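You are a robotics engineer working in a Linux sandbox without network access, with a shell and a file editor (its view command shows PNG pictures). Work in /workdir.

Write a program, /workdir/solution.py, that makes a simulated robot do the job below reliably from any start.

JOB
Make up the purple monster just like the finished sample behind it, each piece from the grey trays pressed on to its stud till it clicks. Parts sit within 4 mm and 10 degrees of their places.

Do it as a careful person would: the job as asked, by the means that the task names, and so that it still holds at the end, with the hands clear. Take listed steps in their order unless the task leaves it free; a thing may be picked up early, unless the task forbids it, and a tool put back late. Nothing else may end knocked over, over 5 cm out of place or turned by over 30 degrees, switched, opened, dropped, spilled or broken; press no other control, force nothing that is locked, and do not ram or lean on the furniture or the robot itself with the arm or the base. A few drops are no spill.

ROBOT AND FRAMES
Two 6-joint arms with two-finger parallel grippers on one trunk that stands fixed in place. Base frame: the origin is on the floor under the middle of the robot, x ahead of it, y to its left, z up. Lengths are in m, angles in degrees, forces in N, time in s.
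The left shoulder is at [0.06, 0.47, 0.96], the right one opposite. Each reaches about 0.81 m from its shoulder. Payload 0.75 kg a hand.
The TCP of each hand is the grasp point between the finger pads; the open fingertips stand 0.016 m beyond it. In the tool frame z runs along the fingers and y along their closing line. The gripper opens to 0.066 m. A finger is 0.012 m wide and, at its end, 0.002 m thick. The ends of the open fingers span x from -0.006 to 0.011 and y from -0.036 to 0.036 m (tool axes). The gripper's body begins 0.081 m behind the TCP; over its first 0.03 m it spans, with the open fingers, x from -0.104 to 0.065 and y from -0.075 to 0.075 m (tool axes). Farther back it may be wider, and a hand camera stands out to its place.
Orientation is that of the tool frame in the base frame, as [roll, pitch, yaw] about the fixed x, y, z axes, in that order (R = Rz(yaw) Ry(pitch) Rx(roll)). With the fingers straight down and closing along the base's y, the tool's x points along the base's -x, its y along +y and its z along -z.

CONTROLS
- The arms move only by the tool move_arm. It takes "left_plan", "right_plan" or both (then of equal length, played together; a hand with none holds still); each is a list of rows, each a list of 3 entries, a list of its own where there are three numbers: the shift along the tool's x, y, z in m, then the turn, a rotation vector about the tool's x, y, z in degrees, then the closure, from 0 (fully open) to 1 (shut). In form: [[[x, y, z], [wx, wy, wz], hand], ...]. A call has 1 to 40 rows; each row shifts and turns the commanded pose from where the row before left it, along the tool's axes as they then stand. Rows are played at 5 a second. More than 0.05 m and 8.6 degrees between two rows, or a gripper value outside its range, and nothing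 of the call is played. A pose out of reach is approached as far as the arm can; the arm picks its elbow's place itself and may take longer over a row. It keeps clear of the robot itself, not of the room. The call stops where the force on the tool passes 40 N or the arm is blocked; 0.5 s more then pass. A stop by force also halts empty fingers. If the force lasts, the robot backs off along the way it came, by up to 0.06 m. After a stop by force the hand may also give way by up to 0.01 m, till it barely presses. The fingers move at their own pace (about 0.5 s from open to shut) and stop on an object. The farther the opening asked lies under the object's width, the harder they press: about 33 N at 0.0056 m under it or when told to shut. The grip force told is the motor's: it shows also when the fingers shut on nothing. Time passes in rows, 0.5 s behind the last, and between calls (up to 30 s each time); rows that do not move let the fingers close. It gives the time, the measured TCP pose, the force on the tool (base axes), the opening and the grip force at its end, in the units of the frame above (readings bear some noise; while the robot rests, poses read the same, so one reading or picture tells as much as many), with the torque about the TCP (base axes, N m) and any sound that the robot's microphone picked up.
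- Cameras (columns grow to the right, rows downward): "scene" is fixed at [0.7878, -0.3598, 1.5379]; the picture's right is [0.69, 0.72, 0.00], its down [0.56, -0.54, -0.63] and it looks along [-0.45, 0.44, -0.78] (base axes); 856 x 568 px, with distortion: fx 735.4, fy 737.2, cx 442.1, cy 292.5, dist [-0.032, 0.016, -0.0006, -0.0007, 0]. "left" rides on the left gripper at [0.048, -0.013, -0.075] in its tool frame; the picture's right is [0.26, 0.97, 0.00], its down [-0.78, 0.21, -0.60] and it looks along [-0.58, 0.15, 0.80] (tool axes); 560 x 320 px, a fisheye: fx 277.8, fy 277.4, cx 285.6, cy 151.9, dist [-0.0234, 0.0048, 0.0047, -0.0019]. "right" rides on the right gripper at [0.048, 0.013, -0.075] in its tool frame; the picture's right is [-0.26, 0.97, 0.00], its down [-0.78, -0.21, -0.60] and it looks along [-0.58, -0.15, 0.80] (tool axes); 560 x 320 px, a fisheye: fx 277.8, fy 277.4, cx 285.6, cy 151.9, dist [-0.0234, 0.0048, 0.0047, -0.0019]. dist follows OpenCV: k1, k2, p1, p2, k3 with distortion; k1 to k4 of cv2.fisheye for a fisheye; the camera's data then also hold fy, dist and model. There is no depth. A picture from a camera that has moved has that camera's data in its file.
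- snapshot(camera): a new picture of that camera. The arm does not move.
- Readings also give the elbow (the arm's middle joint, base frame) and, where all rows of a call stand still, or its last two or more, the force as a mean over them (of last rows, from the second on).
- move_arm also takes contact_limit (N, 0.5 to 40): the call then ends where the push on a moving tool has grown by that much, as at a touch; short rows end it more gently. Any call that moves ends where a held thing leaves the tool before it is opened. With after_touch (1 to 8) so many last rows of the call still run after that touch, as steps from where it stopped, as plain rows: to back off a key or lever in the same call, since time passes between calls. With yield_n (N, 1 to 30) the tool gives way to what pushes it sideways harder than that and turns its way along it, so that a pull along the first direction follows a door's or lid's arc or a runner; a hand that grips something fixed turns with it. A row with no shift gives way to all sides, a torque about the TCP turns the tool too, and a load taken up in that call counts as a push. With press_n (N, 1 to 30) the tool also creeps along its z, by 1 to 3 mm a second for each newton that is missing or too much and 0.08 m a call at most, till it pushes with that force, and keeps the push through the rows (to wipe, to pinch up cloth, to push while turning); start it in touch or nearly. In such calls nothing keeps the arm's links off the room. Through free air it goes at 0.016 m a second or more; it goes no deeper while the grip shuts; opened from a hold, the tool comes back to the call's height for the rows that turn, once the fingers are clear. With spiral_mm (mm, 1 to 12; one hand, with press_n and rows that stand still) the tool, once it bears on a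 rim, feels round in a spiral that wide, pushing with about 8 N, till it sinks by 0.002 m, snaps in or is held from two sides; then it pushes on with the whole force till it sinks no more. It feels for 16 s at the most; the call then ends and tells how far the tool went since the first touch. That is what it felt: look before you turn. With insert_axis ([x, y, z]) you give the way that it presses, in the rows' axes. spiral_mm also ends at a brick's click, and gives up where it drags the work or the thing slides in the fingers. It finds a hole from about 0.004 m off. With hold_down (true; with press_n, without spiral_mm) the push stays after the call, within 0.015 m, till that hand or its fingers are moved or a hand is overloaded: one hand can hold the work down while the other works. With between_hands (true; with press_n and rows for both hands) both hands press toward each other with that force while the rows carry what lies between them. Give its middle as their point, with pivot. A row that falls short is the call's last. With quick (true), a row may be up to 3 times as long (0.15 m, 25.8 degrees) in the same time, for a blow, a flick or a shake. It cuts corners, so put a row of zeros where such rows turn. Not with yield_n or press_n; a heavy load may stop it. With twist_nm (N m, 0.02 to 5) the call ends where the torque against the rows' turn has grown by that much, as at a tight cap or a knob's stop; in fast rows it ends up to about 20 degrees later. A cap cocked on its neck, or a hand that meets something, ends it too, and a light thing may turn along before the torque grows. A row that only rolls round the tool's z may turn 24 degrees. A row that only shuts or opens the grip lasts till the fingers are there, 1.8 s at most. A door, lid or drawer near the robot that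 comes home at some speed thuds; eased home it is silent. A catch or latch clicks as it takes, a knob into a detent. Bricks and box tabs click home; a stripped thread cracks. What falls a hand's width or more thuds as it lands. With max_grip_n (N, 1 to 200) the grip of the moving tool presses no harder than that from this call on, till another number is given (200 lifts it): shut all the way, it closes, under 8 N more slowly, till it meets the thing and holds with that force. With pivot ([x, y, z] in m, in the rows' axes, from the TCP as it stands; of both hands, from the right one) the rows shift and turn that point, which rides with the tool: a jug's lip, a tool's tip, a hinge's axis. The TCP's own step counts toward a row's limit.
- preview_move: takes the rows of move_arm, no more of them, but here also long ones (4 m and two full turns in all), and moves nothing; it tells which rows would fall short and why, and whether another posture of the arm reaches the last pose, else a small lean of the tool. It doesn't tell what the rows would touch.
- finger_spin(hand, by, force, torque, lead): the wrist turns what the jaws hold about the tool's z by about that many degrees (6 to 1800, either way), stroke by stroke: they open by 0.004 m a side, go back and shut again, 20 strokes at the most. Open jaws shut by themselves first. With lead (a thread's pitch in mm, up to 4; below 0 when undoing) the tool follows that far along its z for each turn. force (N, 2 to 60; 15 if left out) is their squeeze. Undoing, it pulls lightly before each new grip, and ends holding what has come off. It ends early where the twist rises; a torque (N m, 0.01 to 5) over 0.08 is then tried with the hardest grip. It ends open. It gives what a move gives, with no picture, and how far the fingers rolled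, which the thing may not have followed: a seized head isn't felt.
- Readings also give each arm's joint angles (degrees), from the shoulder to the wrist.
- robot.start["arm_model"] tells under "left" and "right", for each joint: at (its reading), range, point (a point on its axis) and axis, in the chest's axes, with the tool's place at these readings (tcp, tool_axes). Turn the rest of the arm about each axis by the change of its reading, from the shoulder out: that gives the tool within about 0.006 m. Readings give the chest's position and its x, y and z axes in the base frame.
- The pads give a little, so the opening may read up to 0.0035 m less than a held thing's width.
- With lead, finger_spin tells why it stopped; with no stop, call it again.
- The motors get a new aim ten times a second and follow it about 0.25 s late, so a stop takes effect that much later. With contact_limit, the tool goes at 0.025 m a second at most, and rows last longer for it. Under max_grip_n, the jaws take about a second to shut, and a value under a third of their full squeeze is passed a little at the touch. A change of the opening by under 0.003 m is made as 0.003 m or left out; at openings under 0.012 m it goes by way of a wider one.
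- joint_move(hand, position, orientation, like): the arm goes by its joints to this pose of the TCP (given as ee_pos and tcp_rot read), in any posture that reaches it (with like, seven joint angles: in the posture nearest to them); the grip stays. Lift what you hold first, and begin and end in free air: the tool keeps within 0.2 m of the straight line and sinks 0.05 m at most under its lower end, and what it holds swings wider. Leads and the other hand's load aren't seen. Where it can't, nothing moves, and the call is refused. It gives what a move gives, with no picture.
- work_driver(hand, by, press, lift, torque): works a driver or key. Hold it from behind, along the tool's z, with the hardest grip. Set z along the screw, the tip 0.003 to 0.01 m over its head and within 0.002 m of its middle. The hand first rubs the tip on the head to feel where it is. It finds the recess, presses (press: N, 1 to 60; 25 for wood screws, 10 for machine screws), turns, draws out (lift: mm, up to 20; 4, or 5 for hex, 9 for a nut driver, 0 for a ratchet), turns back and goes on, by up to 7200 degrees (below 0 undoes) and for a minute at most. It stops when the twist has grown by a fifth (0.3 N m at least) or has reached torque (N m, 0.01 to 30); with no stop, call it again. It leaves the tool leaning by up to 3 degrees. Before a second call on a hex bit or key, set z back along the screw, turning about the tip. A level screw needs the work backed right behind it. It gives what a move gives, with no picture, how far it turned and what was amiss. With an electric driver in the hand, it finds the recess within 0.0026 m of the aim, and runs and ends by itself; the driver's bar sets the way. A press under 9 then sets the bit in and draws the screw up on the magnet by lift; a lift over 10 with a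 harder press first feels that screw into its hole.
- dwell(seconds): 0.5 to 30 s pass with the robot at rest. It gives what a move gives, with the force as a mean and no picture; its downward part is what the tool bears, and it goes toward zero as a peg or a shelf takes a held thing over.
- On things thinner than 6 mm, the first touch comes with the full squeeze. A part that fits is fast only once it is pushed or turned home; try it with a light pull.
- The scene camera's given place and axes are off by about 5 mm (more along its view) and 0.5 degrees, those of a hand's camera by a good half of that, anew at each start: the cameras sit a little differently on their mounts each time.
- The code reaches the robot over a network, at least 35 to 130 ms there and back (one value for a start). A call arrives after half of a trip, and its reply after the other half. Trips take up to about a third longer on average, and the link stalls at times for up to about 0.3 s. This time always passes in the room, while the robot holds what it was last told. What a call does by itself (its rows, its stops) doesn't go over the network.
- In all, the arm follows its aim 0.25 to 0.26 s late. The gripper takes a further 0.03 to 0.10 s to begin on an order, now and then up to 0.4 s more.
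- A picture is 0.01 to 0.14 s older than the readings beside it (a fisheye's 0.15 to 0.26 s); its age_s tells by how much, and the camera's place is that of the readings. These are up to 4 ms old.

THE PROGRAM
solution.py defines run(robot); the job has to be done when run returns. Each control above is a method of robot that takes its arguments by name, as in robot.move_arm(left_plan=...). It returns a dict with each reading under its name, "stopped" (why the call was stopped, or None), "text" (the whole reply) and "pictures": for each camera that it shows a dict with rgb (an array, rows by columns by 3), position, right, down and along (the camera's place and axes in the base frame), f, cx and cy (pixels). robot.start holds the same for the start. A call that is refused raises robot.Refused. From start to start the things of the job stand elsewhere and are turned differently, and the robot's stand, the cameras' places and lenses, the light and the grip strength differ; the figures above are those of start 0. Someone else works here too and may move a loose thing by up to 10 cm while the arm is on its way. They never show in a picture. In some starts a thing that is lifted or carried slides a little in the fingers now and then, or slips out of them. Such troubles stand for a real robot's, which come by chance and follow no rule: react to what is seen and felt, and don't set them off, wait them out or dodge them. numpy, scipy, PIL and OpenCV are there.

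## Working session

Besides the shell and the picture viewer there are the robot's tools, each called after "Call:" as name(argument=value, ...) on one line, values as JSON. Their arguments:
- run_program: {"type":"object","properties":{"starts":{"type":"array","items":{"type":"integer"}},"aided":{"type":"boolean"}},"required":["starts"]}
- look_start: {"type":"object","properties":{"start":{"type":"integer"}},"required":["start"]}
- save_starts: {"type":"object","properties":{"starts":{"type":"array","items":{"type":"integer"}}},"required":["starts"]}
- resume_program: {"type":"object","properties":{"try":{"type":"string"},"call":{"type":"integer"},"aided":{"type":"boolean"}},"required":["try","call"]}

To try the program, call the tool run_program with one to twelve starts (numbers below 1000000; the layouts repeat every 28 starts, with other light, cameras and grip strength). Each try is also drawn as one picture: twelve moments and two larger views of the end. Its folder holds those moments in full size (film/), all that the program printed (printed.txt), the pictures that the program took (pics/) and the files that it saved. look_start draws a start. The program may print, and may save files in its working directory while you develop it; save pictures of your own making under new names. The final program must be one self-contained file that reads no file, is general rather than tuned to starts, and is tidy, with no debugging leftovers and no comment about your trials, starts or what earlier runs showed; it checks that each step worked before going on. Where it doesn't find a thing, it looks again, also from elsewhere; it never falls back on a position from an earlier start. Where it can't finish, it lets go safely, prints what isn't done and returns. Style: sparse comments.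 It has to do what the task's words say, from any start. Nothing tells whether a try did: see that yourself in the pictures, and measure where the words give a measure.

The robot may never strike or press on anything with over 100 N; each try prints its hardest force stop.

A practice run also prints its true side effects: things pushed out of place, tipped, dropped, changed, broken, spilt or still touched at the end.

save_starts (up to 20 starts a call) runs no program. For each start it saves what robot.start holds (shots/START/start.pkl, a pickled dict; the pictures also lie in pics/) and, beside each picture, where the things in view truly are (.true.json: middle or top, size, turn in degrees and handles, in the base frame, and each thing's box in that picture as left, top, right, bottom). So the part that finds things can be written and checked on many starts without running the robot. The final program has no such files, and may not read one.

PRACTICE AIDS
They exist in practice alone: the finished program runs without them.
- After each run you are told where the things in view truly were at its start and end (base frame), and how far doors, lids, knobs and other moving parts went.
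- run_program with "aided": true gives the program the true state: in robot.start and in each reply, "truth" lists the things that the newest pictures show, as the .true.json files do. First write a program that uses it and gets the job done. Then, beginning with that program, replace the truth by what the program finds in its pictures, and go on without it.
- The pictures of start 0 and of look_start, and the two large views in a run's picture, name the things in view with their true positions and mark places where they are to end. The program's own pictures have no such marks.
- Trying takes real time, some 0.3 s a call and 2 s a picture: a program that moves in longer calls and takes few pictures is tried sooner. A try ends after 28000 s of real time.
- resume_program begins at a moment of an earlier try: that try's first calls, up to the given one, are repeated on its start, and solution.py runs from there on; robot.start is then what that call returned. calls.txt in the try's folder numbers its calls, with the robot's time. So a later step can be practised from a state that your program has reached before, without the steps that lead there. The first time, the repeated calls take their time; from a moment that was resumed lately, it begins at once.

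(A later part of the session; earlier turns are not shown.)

View /workdir/tmp/z.png

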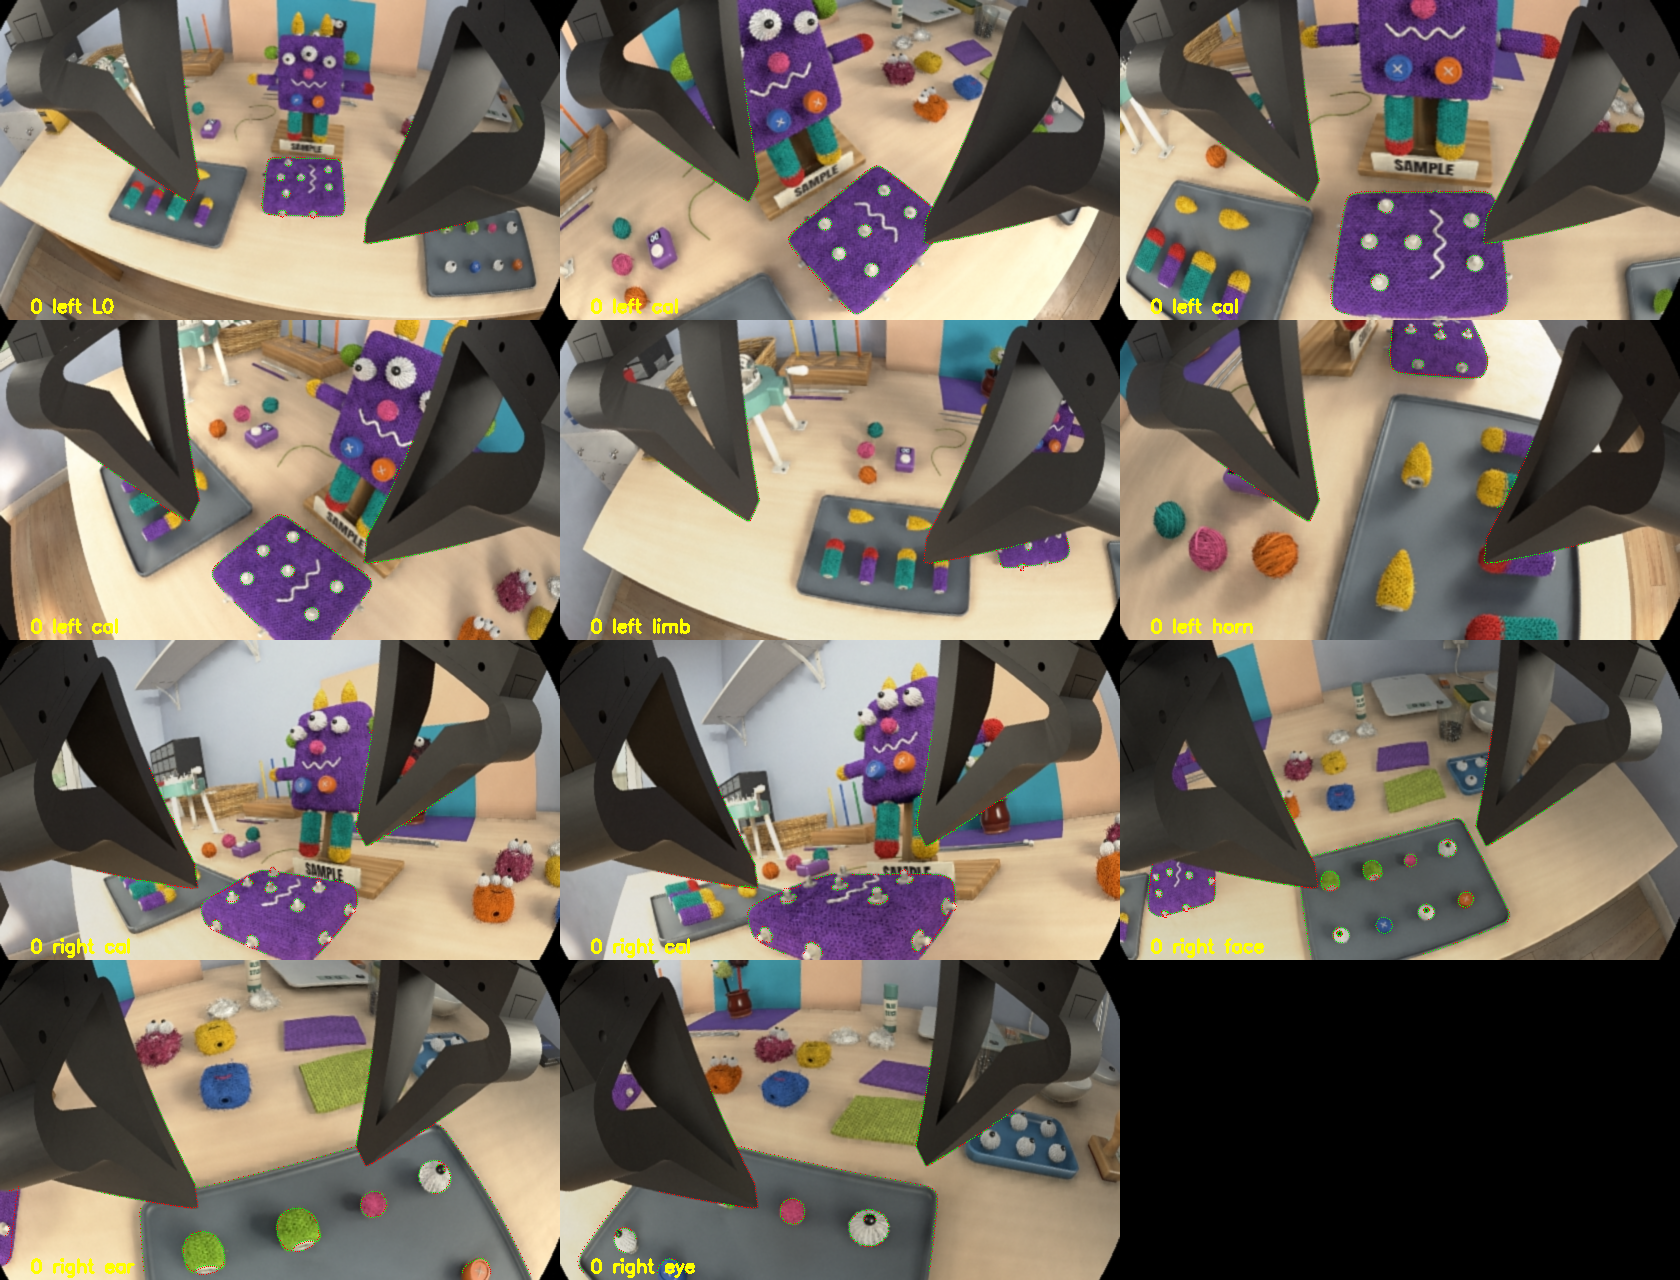

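```bash
cd /workdir && ls && cat build.py && wc -l src/* dev/* && cat src/a_geometry.py
```

```text
build.py
dev
old
pics
runs
shots
solution.py
src
start0
tmp
import sys,glob
parts=sorted(glob.glob('/workdir/src/*.py'))+sys.argv[2:]
open(sys.argv[1],'w').write(''.join(open(p).read() for p in parts))
    234 src/a_geometry.py
    132 src/b_vision.py
    102 src/c_belief.py
    224 src/d_arm.py
    136 src/e_things.py
    182 src/f_sight.py
      0 dev/__pycache__
     89 dev/base.py
     11 dev/cal0.py
     17 dev/dbg.py
     19 dev/e1.py
     32 dev/e2.py
     38 dev/e3.py
      8 dev/e4.py
     22 dev/e5.py
     32 dev/e6.py
     20 dev/e7.py
     24 dev/e8.py
     37 dev/e9.py
     73 dev/exp.py
     77 dev/vis.py
   1509 totalwc: dev/__pycache__: Is a directory
```

```bash
cd /workdir && cat src/b_vision.py src/c_belief.py
```

```text
# ---------------------------------------------------------------- pictures

# hue, hue tolerance, least saturation
HUES = {'purple': (269, 24, .36), 'teal': (177, 18, .45), 'yellow': (45, 11, .52), 'red': (1, 12, .48),
        'green': (83, 20, .45), 'pink': (335, 14, .40), 'blue': (221, 12, .48), 'orange': (20, 10, .55)}
SEEN = 0.42
CHROMA = np.array([[1, -1, 0], [.577, .577, -1.155], [.2, .2, .2]], np.float32)


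def sample(image, U):
    U = U.astype(np.float32)
    return cv2.remap(image, U[..., 0], U[..., 1], cv2.INTER_LINEAR, borderMode=cv2.BORDER_REPLICATE)


def told_pose(picture):
    axes = np.c_[picture['right'], picture['down'], picture['along']]
    return pose(Rotation.from_matrix(axes).as_matrix(), picture['position'])


class View:
    """One picture with its lens; points are in the camera's frame."""

    def __init__(self, picture):
        self.fisheye = picture.get('model') == 'fisheye'
        self.focus = np.array([picture['f'], picture.get('fy', picture['f'])])
        self.middle = np.array([picture['cx'], picture['cy']])
        self.dist = np.array(picture.get('dist', np.zeros(5)), float)
        self.rgb = cv2.GaussianBlur(picture['rgb'].astype(np.float32) / 255, (0, 0), 0.6)
        self.hsv = cv2.split(cv2.cvtColor(self.rgb, cv2.COLOR_RGB2HSV))
        self.size = np.array(self.rgb.shape[1::-1])
        self.masks = {}

    def swell(self, angle):
        return 1 + sum(k * angle ** (2 * i + 2) for i, k in enumerate(self.dist[:4]))

    def project(self, Y):
        if self.fisheye:
            r = norm(Y[..., :2]) + 1e-12
            angle = np.minimum(np.arctan2(r, Y[..., 2]), 1.35)
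            return self.middle + self.focus * Y[..., :2] * (angle * self.swell(angle) / r)[..., None]
        x = Y[..., :2] / np.maximum(Y[..., 2:], 1e-3)
        r2 = np.minimum((x * x).sum(-1), 1)[..., None]
        skew = self.dist[[3, 2]]
        x = x * (1 + self.dist[0] * r2 + self.dist[1] * r2 ** 2 + 2 * (x @ skew)[..., None]) + r2 * skew
        return self.middle + self.focus * x

    def rays(self, U):
        x = (np.atleast_2d(U) - self.middle) / self.focus
        if self.fisheye:
            angle = r = norm(x) + 1e-12
            for _ in range(5):
                angle = r / self.swell(angle)
            return np.c_[x * (np.sin(angle) / r)[:, None], np.cos(angle)]
        return unit(np.c_[cv2.undistortPoints(x[:, None], np.eye(3), self.dist)[:, 0], np.ones(len(x))])

    def within(self, U, border=5):
        return ((U > border) & (U < self.size - 1 - border)).all(-1)

    def mask(self, *colours):
        """Where the colours are; for white and black a brightness, in which a step of 1 is a clear edge."""
        if colours not in self.masks:
            hue, saturation, value = self.hsv
            if len(colours) > 1:
                m = np.max([self.mask(c) for c in colours], 0)
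            elif colours[0] == 'not purple':
                m = 1 - self.mask('purple')
            elif colours[0] == 'dark':
                m = (value < 0.5) & (saturation < 0.35)
            elif colours[0] == 'white':
                m = np.log(np.maximum(value * (1 - 1.7 * saturation), 0) + 0.12) / 0.45
            elif colours[0] == 'black':
                m = -np.log(value + 0.05) / 0.6
            elif colours[0] == 'grey':
                red, _, blue = cv2.split(self.rgb)
                m = (red < 0.7 * np.percentile(red, 88)) & (red < 1.12 * blue) & (saturation < 0.5)
            else:
                middle, tolerance, least = HUES[colours[0]]
                m = (np.abs((hue - middle + 180) % 360 - 180) < tolerance) & (saturation > least) & (value > 0.14)
            self.masks[colours] = m.astype(np.float32)
        return self.masks[colours]

    def outline(self, solid, T):
        """Points of the solid on its outline, their pixels and the outward normals there."""
        Y = apply(T, solid.points)
        flat = Y @ axes_along(unit(apply(T, solid.centre)))
        if flat[:, 2].min() < 0.005:
            return np.zeros((0, 3)), np.zeros((0, 2)), np.zeros((0, 2))
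        ring = cv2.convexHull((1000 * flat[:, :2] / flat[:, 2:]).astype(np.float32), returnPoints=False)[:, 0]
        ring = np.r_[ring, ring[0]]
        run = np.r_[0, np.cumsum(norm(np.diff(unit(Y[ring]), axis=0)))]
        count = int(np.clip(run[-1] * self.focus[0] / 2, 12, 240))
        at = np.arange(count) * run[-1] / count
        X = np.stack([np.interp(at, run, solid.points[ring, k]) for k in range(3)], 1)
        U = self.project(apply(T, X))
        N = unit(np.roll(U, -1, 0) - np.roll(U, 1, 0))[:, ::-1] * [1, -1]
        return X, U, N * np.sign(((U - U.mean(0)) * N).sum())

    def strips(self, image, U, N, steps):
        P = U[:, None] + N[:, None] * steps[:, None]
        along = (N[:, ::-1] * [-1, 1])[:, None]
        return (sample(image, P - along) + sample(image, P) + sample(image, P + along)) / 3

    def edges(self, colours, U, N, reach):
        """Where the colours end along each normal, to a fraction of a pixel, and which of these are clear."""
        steps = np.arange(-reach - 4, reach + 4.1, 0.5)
        total = np.pad(np.cumsum(self.strips(self.mask(*colours), U, N, steps), 1), ((0, 0), (1, 0)))
        j = np.arange(8, len(steps) - 8)
        score = (2 * total[:, j] - total[:, j - 8] - total[:, j + 8]) / 8
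        best = np.argmax(score / np.maximum(score.max(1), 1)[:, None] - 0.15 * (steps[j] / reach) ** 2, 1)
        E = U + N * (steps[j][best] - 0.25)[:, None]
        for _ in range(2):
            c = self.strips(self.rgb, E, N, np.arange(-4, 4.1, 0.5))
            if colours[0] not in ('white', 'black', 'grey', 'dark'):
                c = c @ CHROMA.T
            outer = c[:, -4:].mean(1)
            step = c[:, :4].mean(1) - outer
            share = np.einsum('ijk,ik->ij', c[:, 4:-4] - outer[:, None], step) / (norm(step)[:, None] ** 2 + 1e-9)
            E = E + N * (np.clip(share, -0.1, 1.1).sum(1) / 2 - 2.25)[:, None]
        return E, (score[np.arange(len(U)), best] > 0.55) & (norm(step) > 0.06) & self.within(E)

    def planes(self, E, N):
        """Normals of the planes through the lens that touch the outline at E."""
        M = unit(np.cross(self.rays(E), self.rays(E + N[:, ::-1] * [-1, 1])))
        return M * np.sign((M * self.rays(E + N)).sum(1))[:, None]

    def match(self, colours, U, N, shifts, depth):
        """How well an outline parts its colours from the rest, at each shift."""
        P = U[None] + shifts[:, None]
        mask = self.mask(*colours)
        return (np.clip(sample(mask, P - N * depth) - sample(mask, P + N * depth), -1, 1) * self.within(P, 0)).mean(1)


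# ---------------------------------------------------------------- belief

class Belief:
    """One Kalman filter over the arms' errors, the cameras' mounts and the poses of all things."""

    def __init__(self):
        self.P = np.zeros((0, 0))
        self.members = []

    def add(self, member, spread):
        index = len(self.P) + np.arange(len(spread))
        self.P = np.pad(self.P, (0, len(spread)))
        self.P[index, index] = np.square(spread)
        self.members.append(member)
        return index

    def fade(self, index, share, covariance):
        self.P[index] *= np.reshape(share, (-1, 1))
        self.P[:, index] *= share
        self.P[np.ix_(index, index)] += covariance

    def fit(self, measure, rounds):
        """measure(round) gives the information matrix and gradient of a measurement at the present estimate."""
        total = np.zeros(len(self.P))
        for k in range(rounds):
            H, g = measure(k)
            after = np.linalg.solve(np.eye(len(H)) + self.P @ H, self.P)
            step = after @ (H @ total - g) - total
            total += step
            for member in self.members:
                member.step(step[member.index])
        self.P = (after + after.T) / 2


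class Numbers:
    def __init__(self, belief, values, spread):
        self.values = np.array(values, float)
        self.index = belief.add(self, spread)

    def step(self, change):
        self.values += change


def spread(degrees, mm):
    return np.r_[np.ones(3) * degrees * DEG, np.ones(3) * mm * MM]


class Frame:
    """An uncertain pose on a parent frame; its errors are a turn and a shift in its own axes."""

    def __init__(self, belief, T, errors, parent=None):
        self.belief, self.T, self.parent = belief, T, parent
        self.index = belief.add(self, errors)

    def step(self, change):
        self.T = self.T @ pose(turn(change[:3]), change[3:])

    def linear(self):
        """The pose in the room and its twist for each error in the belief."""
        T, J = self.parent.linear() if self.parent else (np.eye(4), np.zeros((6, len(self.belief.P))))
        T = T @ self.T
        J[:, self.index] += adjoint(T)
        return T, J

    @property
    def world(self):
        return self.parent.world @ self.T if self.parent else self.T

    def loosen(self, errors, keep=1.0):
        """Adds errors that are given in the parent's axes; keep is the share of the old ones that stays."""
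        A = adjoint(pose(self.T[:3, :3].T)) * errors
        self.belief.fade(self.index, keep, A @ A.T)

    def put(self, T, errors, parent=None):
        self.T, self.parent = T, parent
        self.loosen(errors, 0.0)

    def hang_on(self, parent):
        T, J = self.linear()
        self.T, self.parent = T, parent
        if parent:
            above, moves = parent.linear()
            self.T, J = inverse(above) @ T, J - moves
        F = np.eye(len(self.belief.P))
        F[self.index] = adjoint(inverse(T)) @ J
        self.belief.P = F @ self.belief.P @ F.T

    def tie(self, points, normals, offsets, error, other=None):
        """Tells the belief that these points of the frame lie on these planes of the other frame, or of the room."""
        def measure(_):
            T, J = self.linear()
            if other:
                above, moves = other.linear()
                T, J = inverse(above) @ T, adjoint(inverse(above)) @ (J - moves)
            X = apply(T, points)
            A = np.c_[np.cross(X, normals), normals] @ J / error
            return A.T @ A, A.T @ ((X * normals).sum(1) - offsets) / error

        normals = np.array(normals, float)
        self.belief.fit(measure, 2)
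```

```bash
cd /workdir && cat src/d_arm.py src/e_things.py
```

```text
# ---------------------------------------------------------------- arms

JOINTS = [0, 1, 3, 4, 5, 6]
FULL_WIDTH = 0.066
STIFFNESS = np.array([2.3, 4.5, 4.5, 1.2, 2, 1.2]) / DEG


class Chain:
    """An arm's nominal kinematics."""

    def __init__(self, start, side):
        model = start['arm_model'][side]
        chest = np.array([0, 0, start['chest position'][2]])
        self.zero = np.radians(model['at'])[JOINTS]
        self.points = np.array(model['point'])[JOINTS] + chest
        self.axes = unit(np.array(model['axis'])[JOINTS])
        self.limits = np.radians(model['range'])[JOINTS]
        self.tool = pose(Rotation.from_matrix(np.array(model['tool_axes']).T).as_matrix(), model['tcp'] + chest)

    def forward(self, q):
        """The tool's pose, and each joint's axis and a point on it."""
        R, p, axes, points = np.eye(3), np.zeros(3), [], []
        for axis, point, angle in zip(self.axes, self.points, q - self.zero):
            axes.append(R @ axis)
            points.append(R @ point + p)
            R = R @ turn(axis * angle)
            p = points[-1] - R @ point
        return pose(R, p) @ self.tool, np.array(axes), np.array(points)

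    def jacobian(self, q):
        T, axes, points = self.forward(q)
        return T, np.r_[axes.T, np.cross(axes, T[:3, 3] - points).T]

    def solve(self, goal, q):
        """Joint angles near q for a pose, and by how much they miss it."""
        weight = np.r_[[0.2] * 3, [1] * 3]
        for _ in range(40):
            T, J = self.jacobian(q)
            error = np.r_[turn_of(goal[:3, :3] @ T[:3, :3].T), goal[:3, 3] - T[:3, 3]] * weight
            if norm(error) < 1e-6:
                break
            J = J * weight[:, None]
            step = np.linalg.solve(J.T @ J + 1e-6 * np.eye(6), J.T @ error)
            q = np.clip(q + step * min(1, 0.4 / np.abs(step).max()), *self.limits.T)
        return q, norm(error)

    def read(self, T, rough):
        """The joint angles that best agree with a told pose and the told angles."""
        weight = np.r_[[600] * 3, [1e4] * 3, [600] * 6]
        F, J = self.jacobian(rough)
        error = np.r_[turn_of(T[:3, :3] @ F[:3, :3].T), T[:3, 3] - F[:3, 3], np.zeros(6)]
        return rough + np.linalg.lstsq(np.r_[J, np.eye(6)] * weight[:, None], error * weight, rcond=None)[0]

    def weight(self, q):
        """The torque of gravity on each joint."""
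        T, axes, points = self.forward(q)
        masses = [(2, (points[1] + points[2]) / 2, 0.8), (3, (points[2] + points[4]) / 2, 0.75),
                  (6, apply(T, [-0.01, 0, -0.12]), 0.8)]
        torque = np.zeros(6)
        for joints, centre, mass in masses:
            torque[:joints] += (axes * np.cross(centre - points, -9.81 * mass * EZ)).sum(1)[:joints]
        return torque


class Arm:
    """An arm as a frame of the belief, at its true TCP, with the means to move it."""

    def __init__(self, robot, belief, side):
        self.robot, self.belief, self.side = robot, belief, side
        self.chain = Chain(robot.start, side)
        self.shoulder = self.chain.points[1]
        self.base = Frame(belief, pose(p=self.shoulder), spread(0.6, 5))
        self.bend = Numbers(belief, np.r_[np.zeros(6), .0, .05, .07, .3, 1, 0, np.zeros(6)] * DEG,
                            np.r_[1.5, 1.5, 1.5, 3.5, 3, 3, 0, .1, .15, .7, 1, 1, 0, 0, .1, .3, .3, .3] * DEG)
        self.wobble = Frame(belief, pose(), spread(0.12, 0.4))
        self.q = np.radians(robot.start[side + '_joint angles'])[JOINTS]
        self.take(robot.start)
        told = self.chain.forward(self.q)[0]
        self.told_mount = inverse(told) @ told_pose(robot.start['pictures'][side])
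        self.camera = Frame(belief, self.told_mount, spread(0.3, 2.5), self)
        self.aim = None
        self.grip = 0.0
        self.drag = np.zeros((2, 6))
        self.way = np.ones(6)

    def take(self, reply):
        self.reply = reply
        R = Rotation.from_euler('xyz', reply[self.side + '_tcp_rot'], degrees=True).as_matrix()
        rough = np.radians(reply[self.side + '_joint angles'])[JOINTS]
        q = self.chain.read(pose(R, reply[self.side + '_ee_pos']), rough)
        share = np.exp(-np.abs(q - self.q).sum() / (60 * DEG))
        self.wobble.T = between(pose(), self.wobble.T, share)
        self.wobble.loosen(spread(0.12, 0.4) * np.sqrt(1 - share ** 2), share)
        self.q = q
        self.width = reply[self.side + '_grip_width']
        self.clicked = 'snap' in str(reply.get('heard', ''))
        if 'heard' in reply: print('HEARD', reply['heard'])
        self.force = np.array(reply.get(self.side + '_mean force', reply[self.side + '_contact_force']))

    def bending(self, q):
        load = self.chain.weight(q)
        return np.c_[np.eye(6), np.diag(load), np.diag(np.tanh(load / 0.1))]

    def true_pose(self, q):
        T = self.chain.forward(q + self.bending(q) @ self.bend.values)[0]
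        return self.base.T @ shifted(T, -self.shoulder) @ self.wobble.T

    @property
    def world(self):
        return self.true_pose(self.q)

    def linear(self):
        G = self.bending(self.q)
        T, axes, points = self.chain.forward(self.q + G @ self.bend.values)
        B = self.base.T @ pose(p=-self.shoulder)
        T = B @ T @ self.wobble.T
        J = np.zeros((6, len(self.belief.P)))
        J[:, self.base.index] = adjoint(self.base.T)
        J[:, self.bend.index] = adjoint(B) @ np.r_[axes.T, np.cross(points, axes).T] @ G
        J[:, self.wobble.index] = adjoint(T)
        return T, J

    def solve(self, T, q=None):
        """The readings at which the tool truly has the pose T, and by how much they miss it."""
        q = self.q if q is None else q
        goal = shifted(inverse(self.base.T) @ T @ inverse(self.wobble.T), self.shoulder)
        bent, miss = self.chain.solve(goal, q + self.bending(q) @ self.bend.values)
        for _ in range(3):
            q = bent - self.bending(q) @ self.bend.values
        return q, miss

    def parts(self):
        return [(self, solid, pose(p=[0, side * self.width / 2, 0])) for side in (-1, 1) for solid in FINGERS[side]]

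    def droop(self, q):
        return -self.chain.weight(q) * np.array([0, .19, .17, .2, .2, .2]) * DEG

    def friction(self, q):
        return (np.array([.18, .15, .15, .15, .15, .15]) + np.array([0, .1, .08, 0, 0, 0]) * np.abs(self.chain.weight(q))) * DEG

    def lead(self, q, way):
        """How far ahead of q the motors must be aimed for each joint to get there moving this way (-1 to 1)."""
        learnt = self.drag.mean(0) + way * (self.drag[1] - self.drag[0]) / 2
        return self.droop(q) + way * self.friction(q) + learnt

    def play(self, aims, grip=None, still=0, **options):
        """Sends the motors through these joint angles."""
        self.grip = self.grip if grip is None else grip
        rows = []
        for goal in [self.chain.forward(q)[0] for q in aims]:
            distance, angle = apart(self.command, goal)
            count = int(max(distance / 0.04, angle / (8 * DEG))) + 1
            for T in [between(self.command, goal, (k + 1) / count) for k in range(count)]:
                step = inverse(self.command) @ T
                shift, spin = step[:3, 3].round(4), np.degrees(turn_of(step)).round(1)
                rows.append([shift.tolist(), spin.tolist(), self.grip])
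                self.command = self.command @ pose(turn(spin * DEG), shift)
        rows += [[[0, 0, 0], [0, 0, 0], self.grip]] * still
        self.aim = aims[-1] if len(aims) else self.aim
        for k in range(0, len(rows), 40):
            self.take(self.robot.move_arm(**{self.side + '_plan': rows[k:k + 40]}, **options))
            if self.reply['stopped']:
                self.aim, self.command = self.q, self.chain.forward(self.q)[0]
                return False
        return True

    def jump(self, q):
        """Goes by the joints, in free air; the robot's aim is exactly known afterwards."""
        aim = q + self.droop(q)
        T = self.chain.forward(aim)[0]
        self.take(self.robot.joint_move(hand=self.side, position=T[:3, 3].tolist(),
                                        orientation=Rotation.from_matrix(T[:3, :3]).as_euler('xyz', True).tolist(),
                                        like=np.insert(np.degrees(aim), 2, 0).tolist()))
        self.aim, self.command = aim, T

    def move(self, *goals, step=0.03, still=1, **options):
        """Moves along straight lines through true poses."""
        aims, at, q = [], self.world, self.q
        for goal in goals:
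            distance, angle = apart(at, goal)
            count = int(max(distance / step, angle / (7 * DEG))) + 1
            for k in range(count):
                before, q = q, self.solve(between(at, goal, (k + 1) / count), q)[0]
                aims.append(q + self.lead(q, np.clip((q - before) / (0.1 * DEG), -1, 1)))
            at = goal
        if norm(q - self.q) > 1e-3:
            aims.append(q + self.lead(q, 0) * 0.4 + (aims[-1] - q) * 0.6)
        return self.play(aims, still=still, **options)

    def rates(self, q, direction):
        """The joints' turn for each metre that the tool shifts along a direction."""
        J = self.chain.jacobian(q)[1] * np.r_[[0.2] * 3, [1] * 3][:, None]
        return np.linalg.solve(J.T @ J + 1e-4 * np.eye(6), J[3:].T @ direction)

    def give(self, force, point):
        """How far the joints give way to a force at a point of the tool."""
        _, axes, points = self.chain.forward(self.q)
        return np.cross(axes, apply(self.world, point) - points) @ force / STIFFNESS

    def creep(self, aims, **options):
        """Plays joint angles and then rocks the hand a little, which makes the robot take up small changes of aim."""
        rocked = aims[-1] - np.r_[np.zeros(5), self.way[5] * DEG]
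        return self.play(list(aims) + [rocked, aims[-1]] * 2, **options)

    def arrive(self, T, direction, point=np.zeros(3), tolerance=0.6 * MM, tries=4):
        """Comes to T along a direction, every joint's play taken up; returns how far the point is off sideways."""
        q = self.solve(T)[0]
        self.way = np.where(self.rates(q, direction) < 0, -1, 1)
        for _ in range(tries):
            aim = q + self.lead(q, self.way)
            run_up = self.way * (2.4 * self.friction(q) + 0.25 * DEG)
            self.creep([aim - share * run_up for share in (1, 1, 0.66, 0.33, 0)])
            self.drag[(self.way + 1) // 2, range(6)] += 0.6 * np.clip(q - self.q, -0.5 * DEG, 0.5 * DEG)
            error = apply(self.world, point) - apply(T, point)
            aside = norm(np.cross(error, direction))
            print('  arrive', error / MM, (q - self.q) / DEG)
            if aside < tolerance and abs(error @ direction) < 1.2 * MM:
                break
        return aside

    def look(self):
        return View(self.robot.snapshot(camera=self.side)['pictures'][self.side])


# ---------------------------------------------------------------- things

def spheres(points, radius):
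    return np.c_[np.reshape(points, (-1, 3)), np.broadcast_to(radius, len(points))]


def moved(T, balls):
    return np.c_[apply(T, balls[:, :3]), balls[:, 3]]


def piece_spheres(kind):
    z, r = np.array(PROFILES[kind]).T * MM
    along = np.linspace(min(r.max(), z[-1] / 2), max(z[-1] - 0.8 * r.max(), z[-1] / 2), int(z[-1] / 0.009))
    return spheres(np.outer(along, EZ), np.minimum(np.interp(along, z, r) + 1 * MM, r.max()))


def body_spheres():
    pins = [apply(stud_pose(name), EZ * 4 * MM) for name in DESIGN]
    return np.r_[spheres(corners(np.linspace(-38, 38, 6), np.linspace(-52, 52, 7), [21]), 22 * MM), spheres(pins, 4 * MM)]


def headings(count, span=2 * np.pi):
    return [turn(EZ * a) for a in np.arange(count) * span / count]


class Thing(Frame):
    """Something on the table: solids to see it by, and spheres to keep clear of."""
    cell, enough, mark_weight = 3 * MM, 0.6, 0.35

    def __init__(self, belief, name, solids, balls, anchor):
        super().__init__(belief, pose(), np.zeros(6))
        self.name, self.solids, self.balls, self.anchor = name, solids, balls, np.array(anchor, float)
        self.pattern = solids
        self.known = False

    @property
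    def middle(self):
        return apply(self.world, self.anchor)

    def height(self, R):
        """How high the anchor is over the ground when the thing is turned by R."""
        return self.anchor[2]

    def doubt(self, degrees, mm):
        """Allows for the thing having slid on the table."""
        self.loosen(spread(degrees * EZ, mm * (EX + EY)))

    def found_at(self, T):
        self.put(T, spread(10 * EZ, 50 * (EX + EY)))
        self.known = True


class Body(Thing):
    mark_weight, enough = 0.7, 0.75

    def __init__(self, belief):
        studs = [solid for name in DESIGN for solid in stud_solids(name)]
        super().__init__(belief, 'body', [CUSHION] + studs, body_spheres(), EZ * 44 * MM)
        self.pattern = [CUSHION] + [solid for solid in studs[::2] if solid.facing[2]]
        self.postures = headings(60)


class Tray(Thing):
    cell, enough = 5 * MM, 0.62
    HALF = np.array([0.13, 0.09])

    def __init__(self, belief):
        rim = np.r_[corners(np.linspace(-126, 126, 32), (-86, 86), [6]), corners((-126, 126), np.linspace(-80, 80, 21), [6])]
        super().__init__(belief, 'tray', [tray_solid()], spheres(rim, 4.5 * MM), EZ * 8 * MM)
        self.postures = headings(45, np.pi)

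    def beyond(self, X):
        """How far points lie outside the tray's outline, seen from above."""
        over = np.abs(apply(inverse(self.world), X)[..., :2]) - self.HALF
        return norm(np.maximum(over, 0)) + np.minimum(over.max(-1), 0)


class Sample(Thing):
    """The finished monster on its stand; x points away from its face."""
    MONSTER = pose(turn(-EZ * 90 * DEG) @ turn(EX * 78 * DEG), [0.045, 0, 0.145])

    def __init__(self, belief):
        either = {'arm': ('purple', 'red', 'yellow'), 'leg': ('teal', 'red', 'yellow')}
        solids, balls = {}, [moved(self.MONSTER, body_spheres())]
        for name, (kind, colours, _, _) in DESIGN.items():
            T = self.MONSTER @ stud_pose(name)
            solids[name] = piece_solids(kind, either.get(kind, ('blue', 'orange') if kind == 'button' else colours), T)
            balls.append(moved(T, piece_spheres(kind)))
        stand = np.r_[corners(np.linspace(-15, 75, 5), np.linspace(-50, 50, 5), [8]), corners([75], [0], range(30, 200, 25))]
        legs = solids['red-footed leg'] + solids['yellow-footed leg']
        trunk = Solid(apply(self.MONSTER, CUSHION.points), ['purple'], apply(self.MONSTER, cushion(24, 9)), noise=2.0)
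        super().__init__(belief, 'sample', sum(solids.values(), [trunk]), np.concatenate(balls + [spheres(stand, 15 * MM)]),
                         (legs[0].centre + legs[2].centre) / 2)
        self.pattern = legs
        self.postures = [turn(EZ * a * DEG) for a in range(-45, 46, 15)]


class Piece(Thing):
    """A loose piece; its origin is the mouth of its socket and z its axis."""
    cell = 1.5 * MM
    GRIPS = {'leg': 22, 'arm': 22, 'horn': 12, 'ear': 12, 'big eye': 11.5, 'small eye': 10.5, 'nose': 8.5, 'button': 8}

    def __init__(self, belief, name):
        self.kind, self.colours, _, axis = DESIGN[name]
        z, r = np.array(PROFILES[self.kind]).T * MM
        super().__init__(belief, name, piece_solids(self.kind, self.colours) + piece_marks(self.kind),
                         piece_spheres(self.kind), EZ * z[-1] / 2)
        self.on_top, self.width = bool(axis[2]), 2 * r.max()
        self.grip_point = EZ * self.GRIPS[self.kind] * MM
        self.stud = stud_pose(name)
        self.postures = [np.eye(3)] if self.on_top else self.tilted(90, 24)
        self.tumbled = self.fixed = False

    @staticmethod
    def tilted(degrees, count):
        return [R @ turn(EY * degrees * DEG) for R in headings(count)]

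    def tumble(self):
        """From now on the piece may lie in any way."""
        self.tumbled, self.postures = True, self.tilted(90, 24)
        if self.kind not in CUFFS:
            self.postures += [np.eye(3)]
        if self.kind == 'button':
            self.postures += self.tilted(180, 1)
        elif self.kind not in ('leg', 'arm', 'horn'):
            self.postures += self.tilted(30, 6) + self.tilted(60, 12) + self.tilted(125, 12)

    def height(self, R):
        return max(((self.anchor - solid.points) @ R[2]).max() for solid in self.solids if solid.facing is None)

    def found_at(self, T):
        tilt = 12 if self.tumbled else 1.5
        self.put(T, spread(np.array([tilt, tilt, 12]), np.array([20, 20, 2 if self.tumbled else 0.6])))
        self.known = True
```

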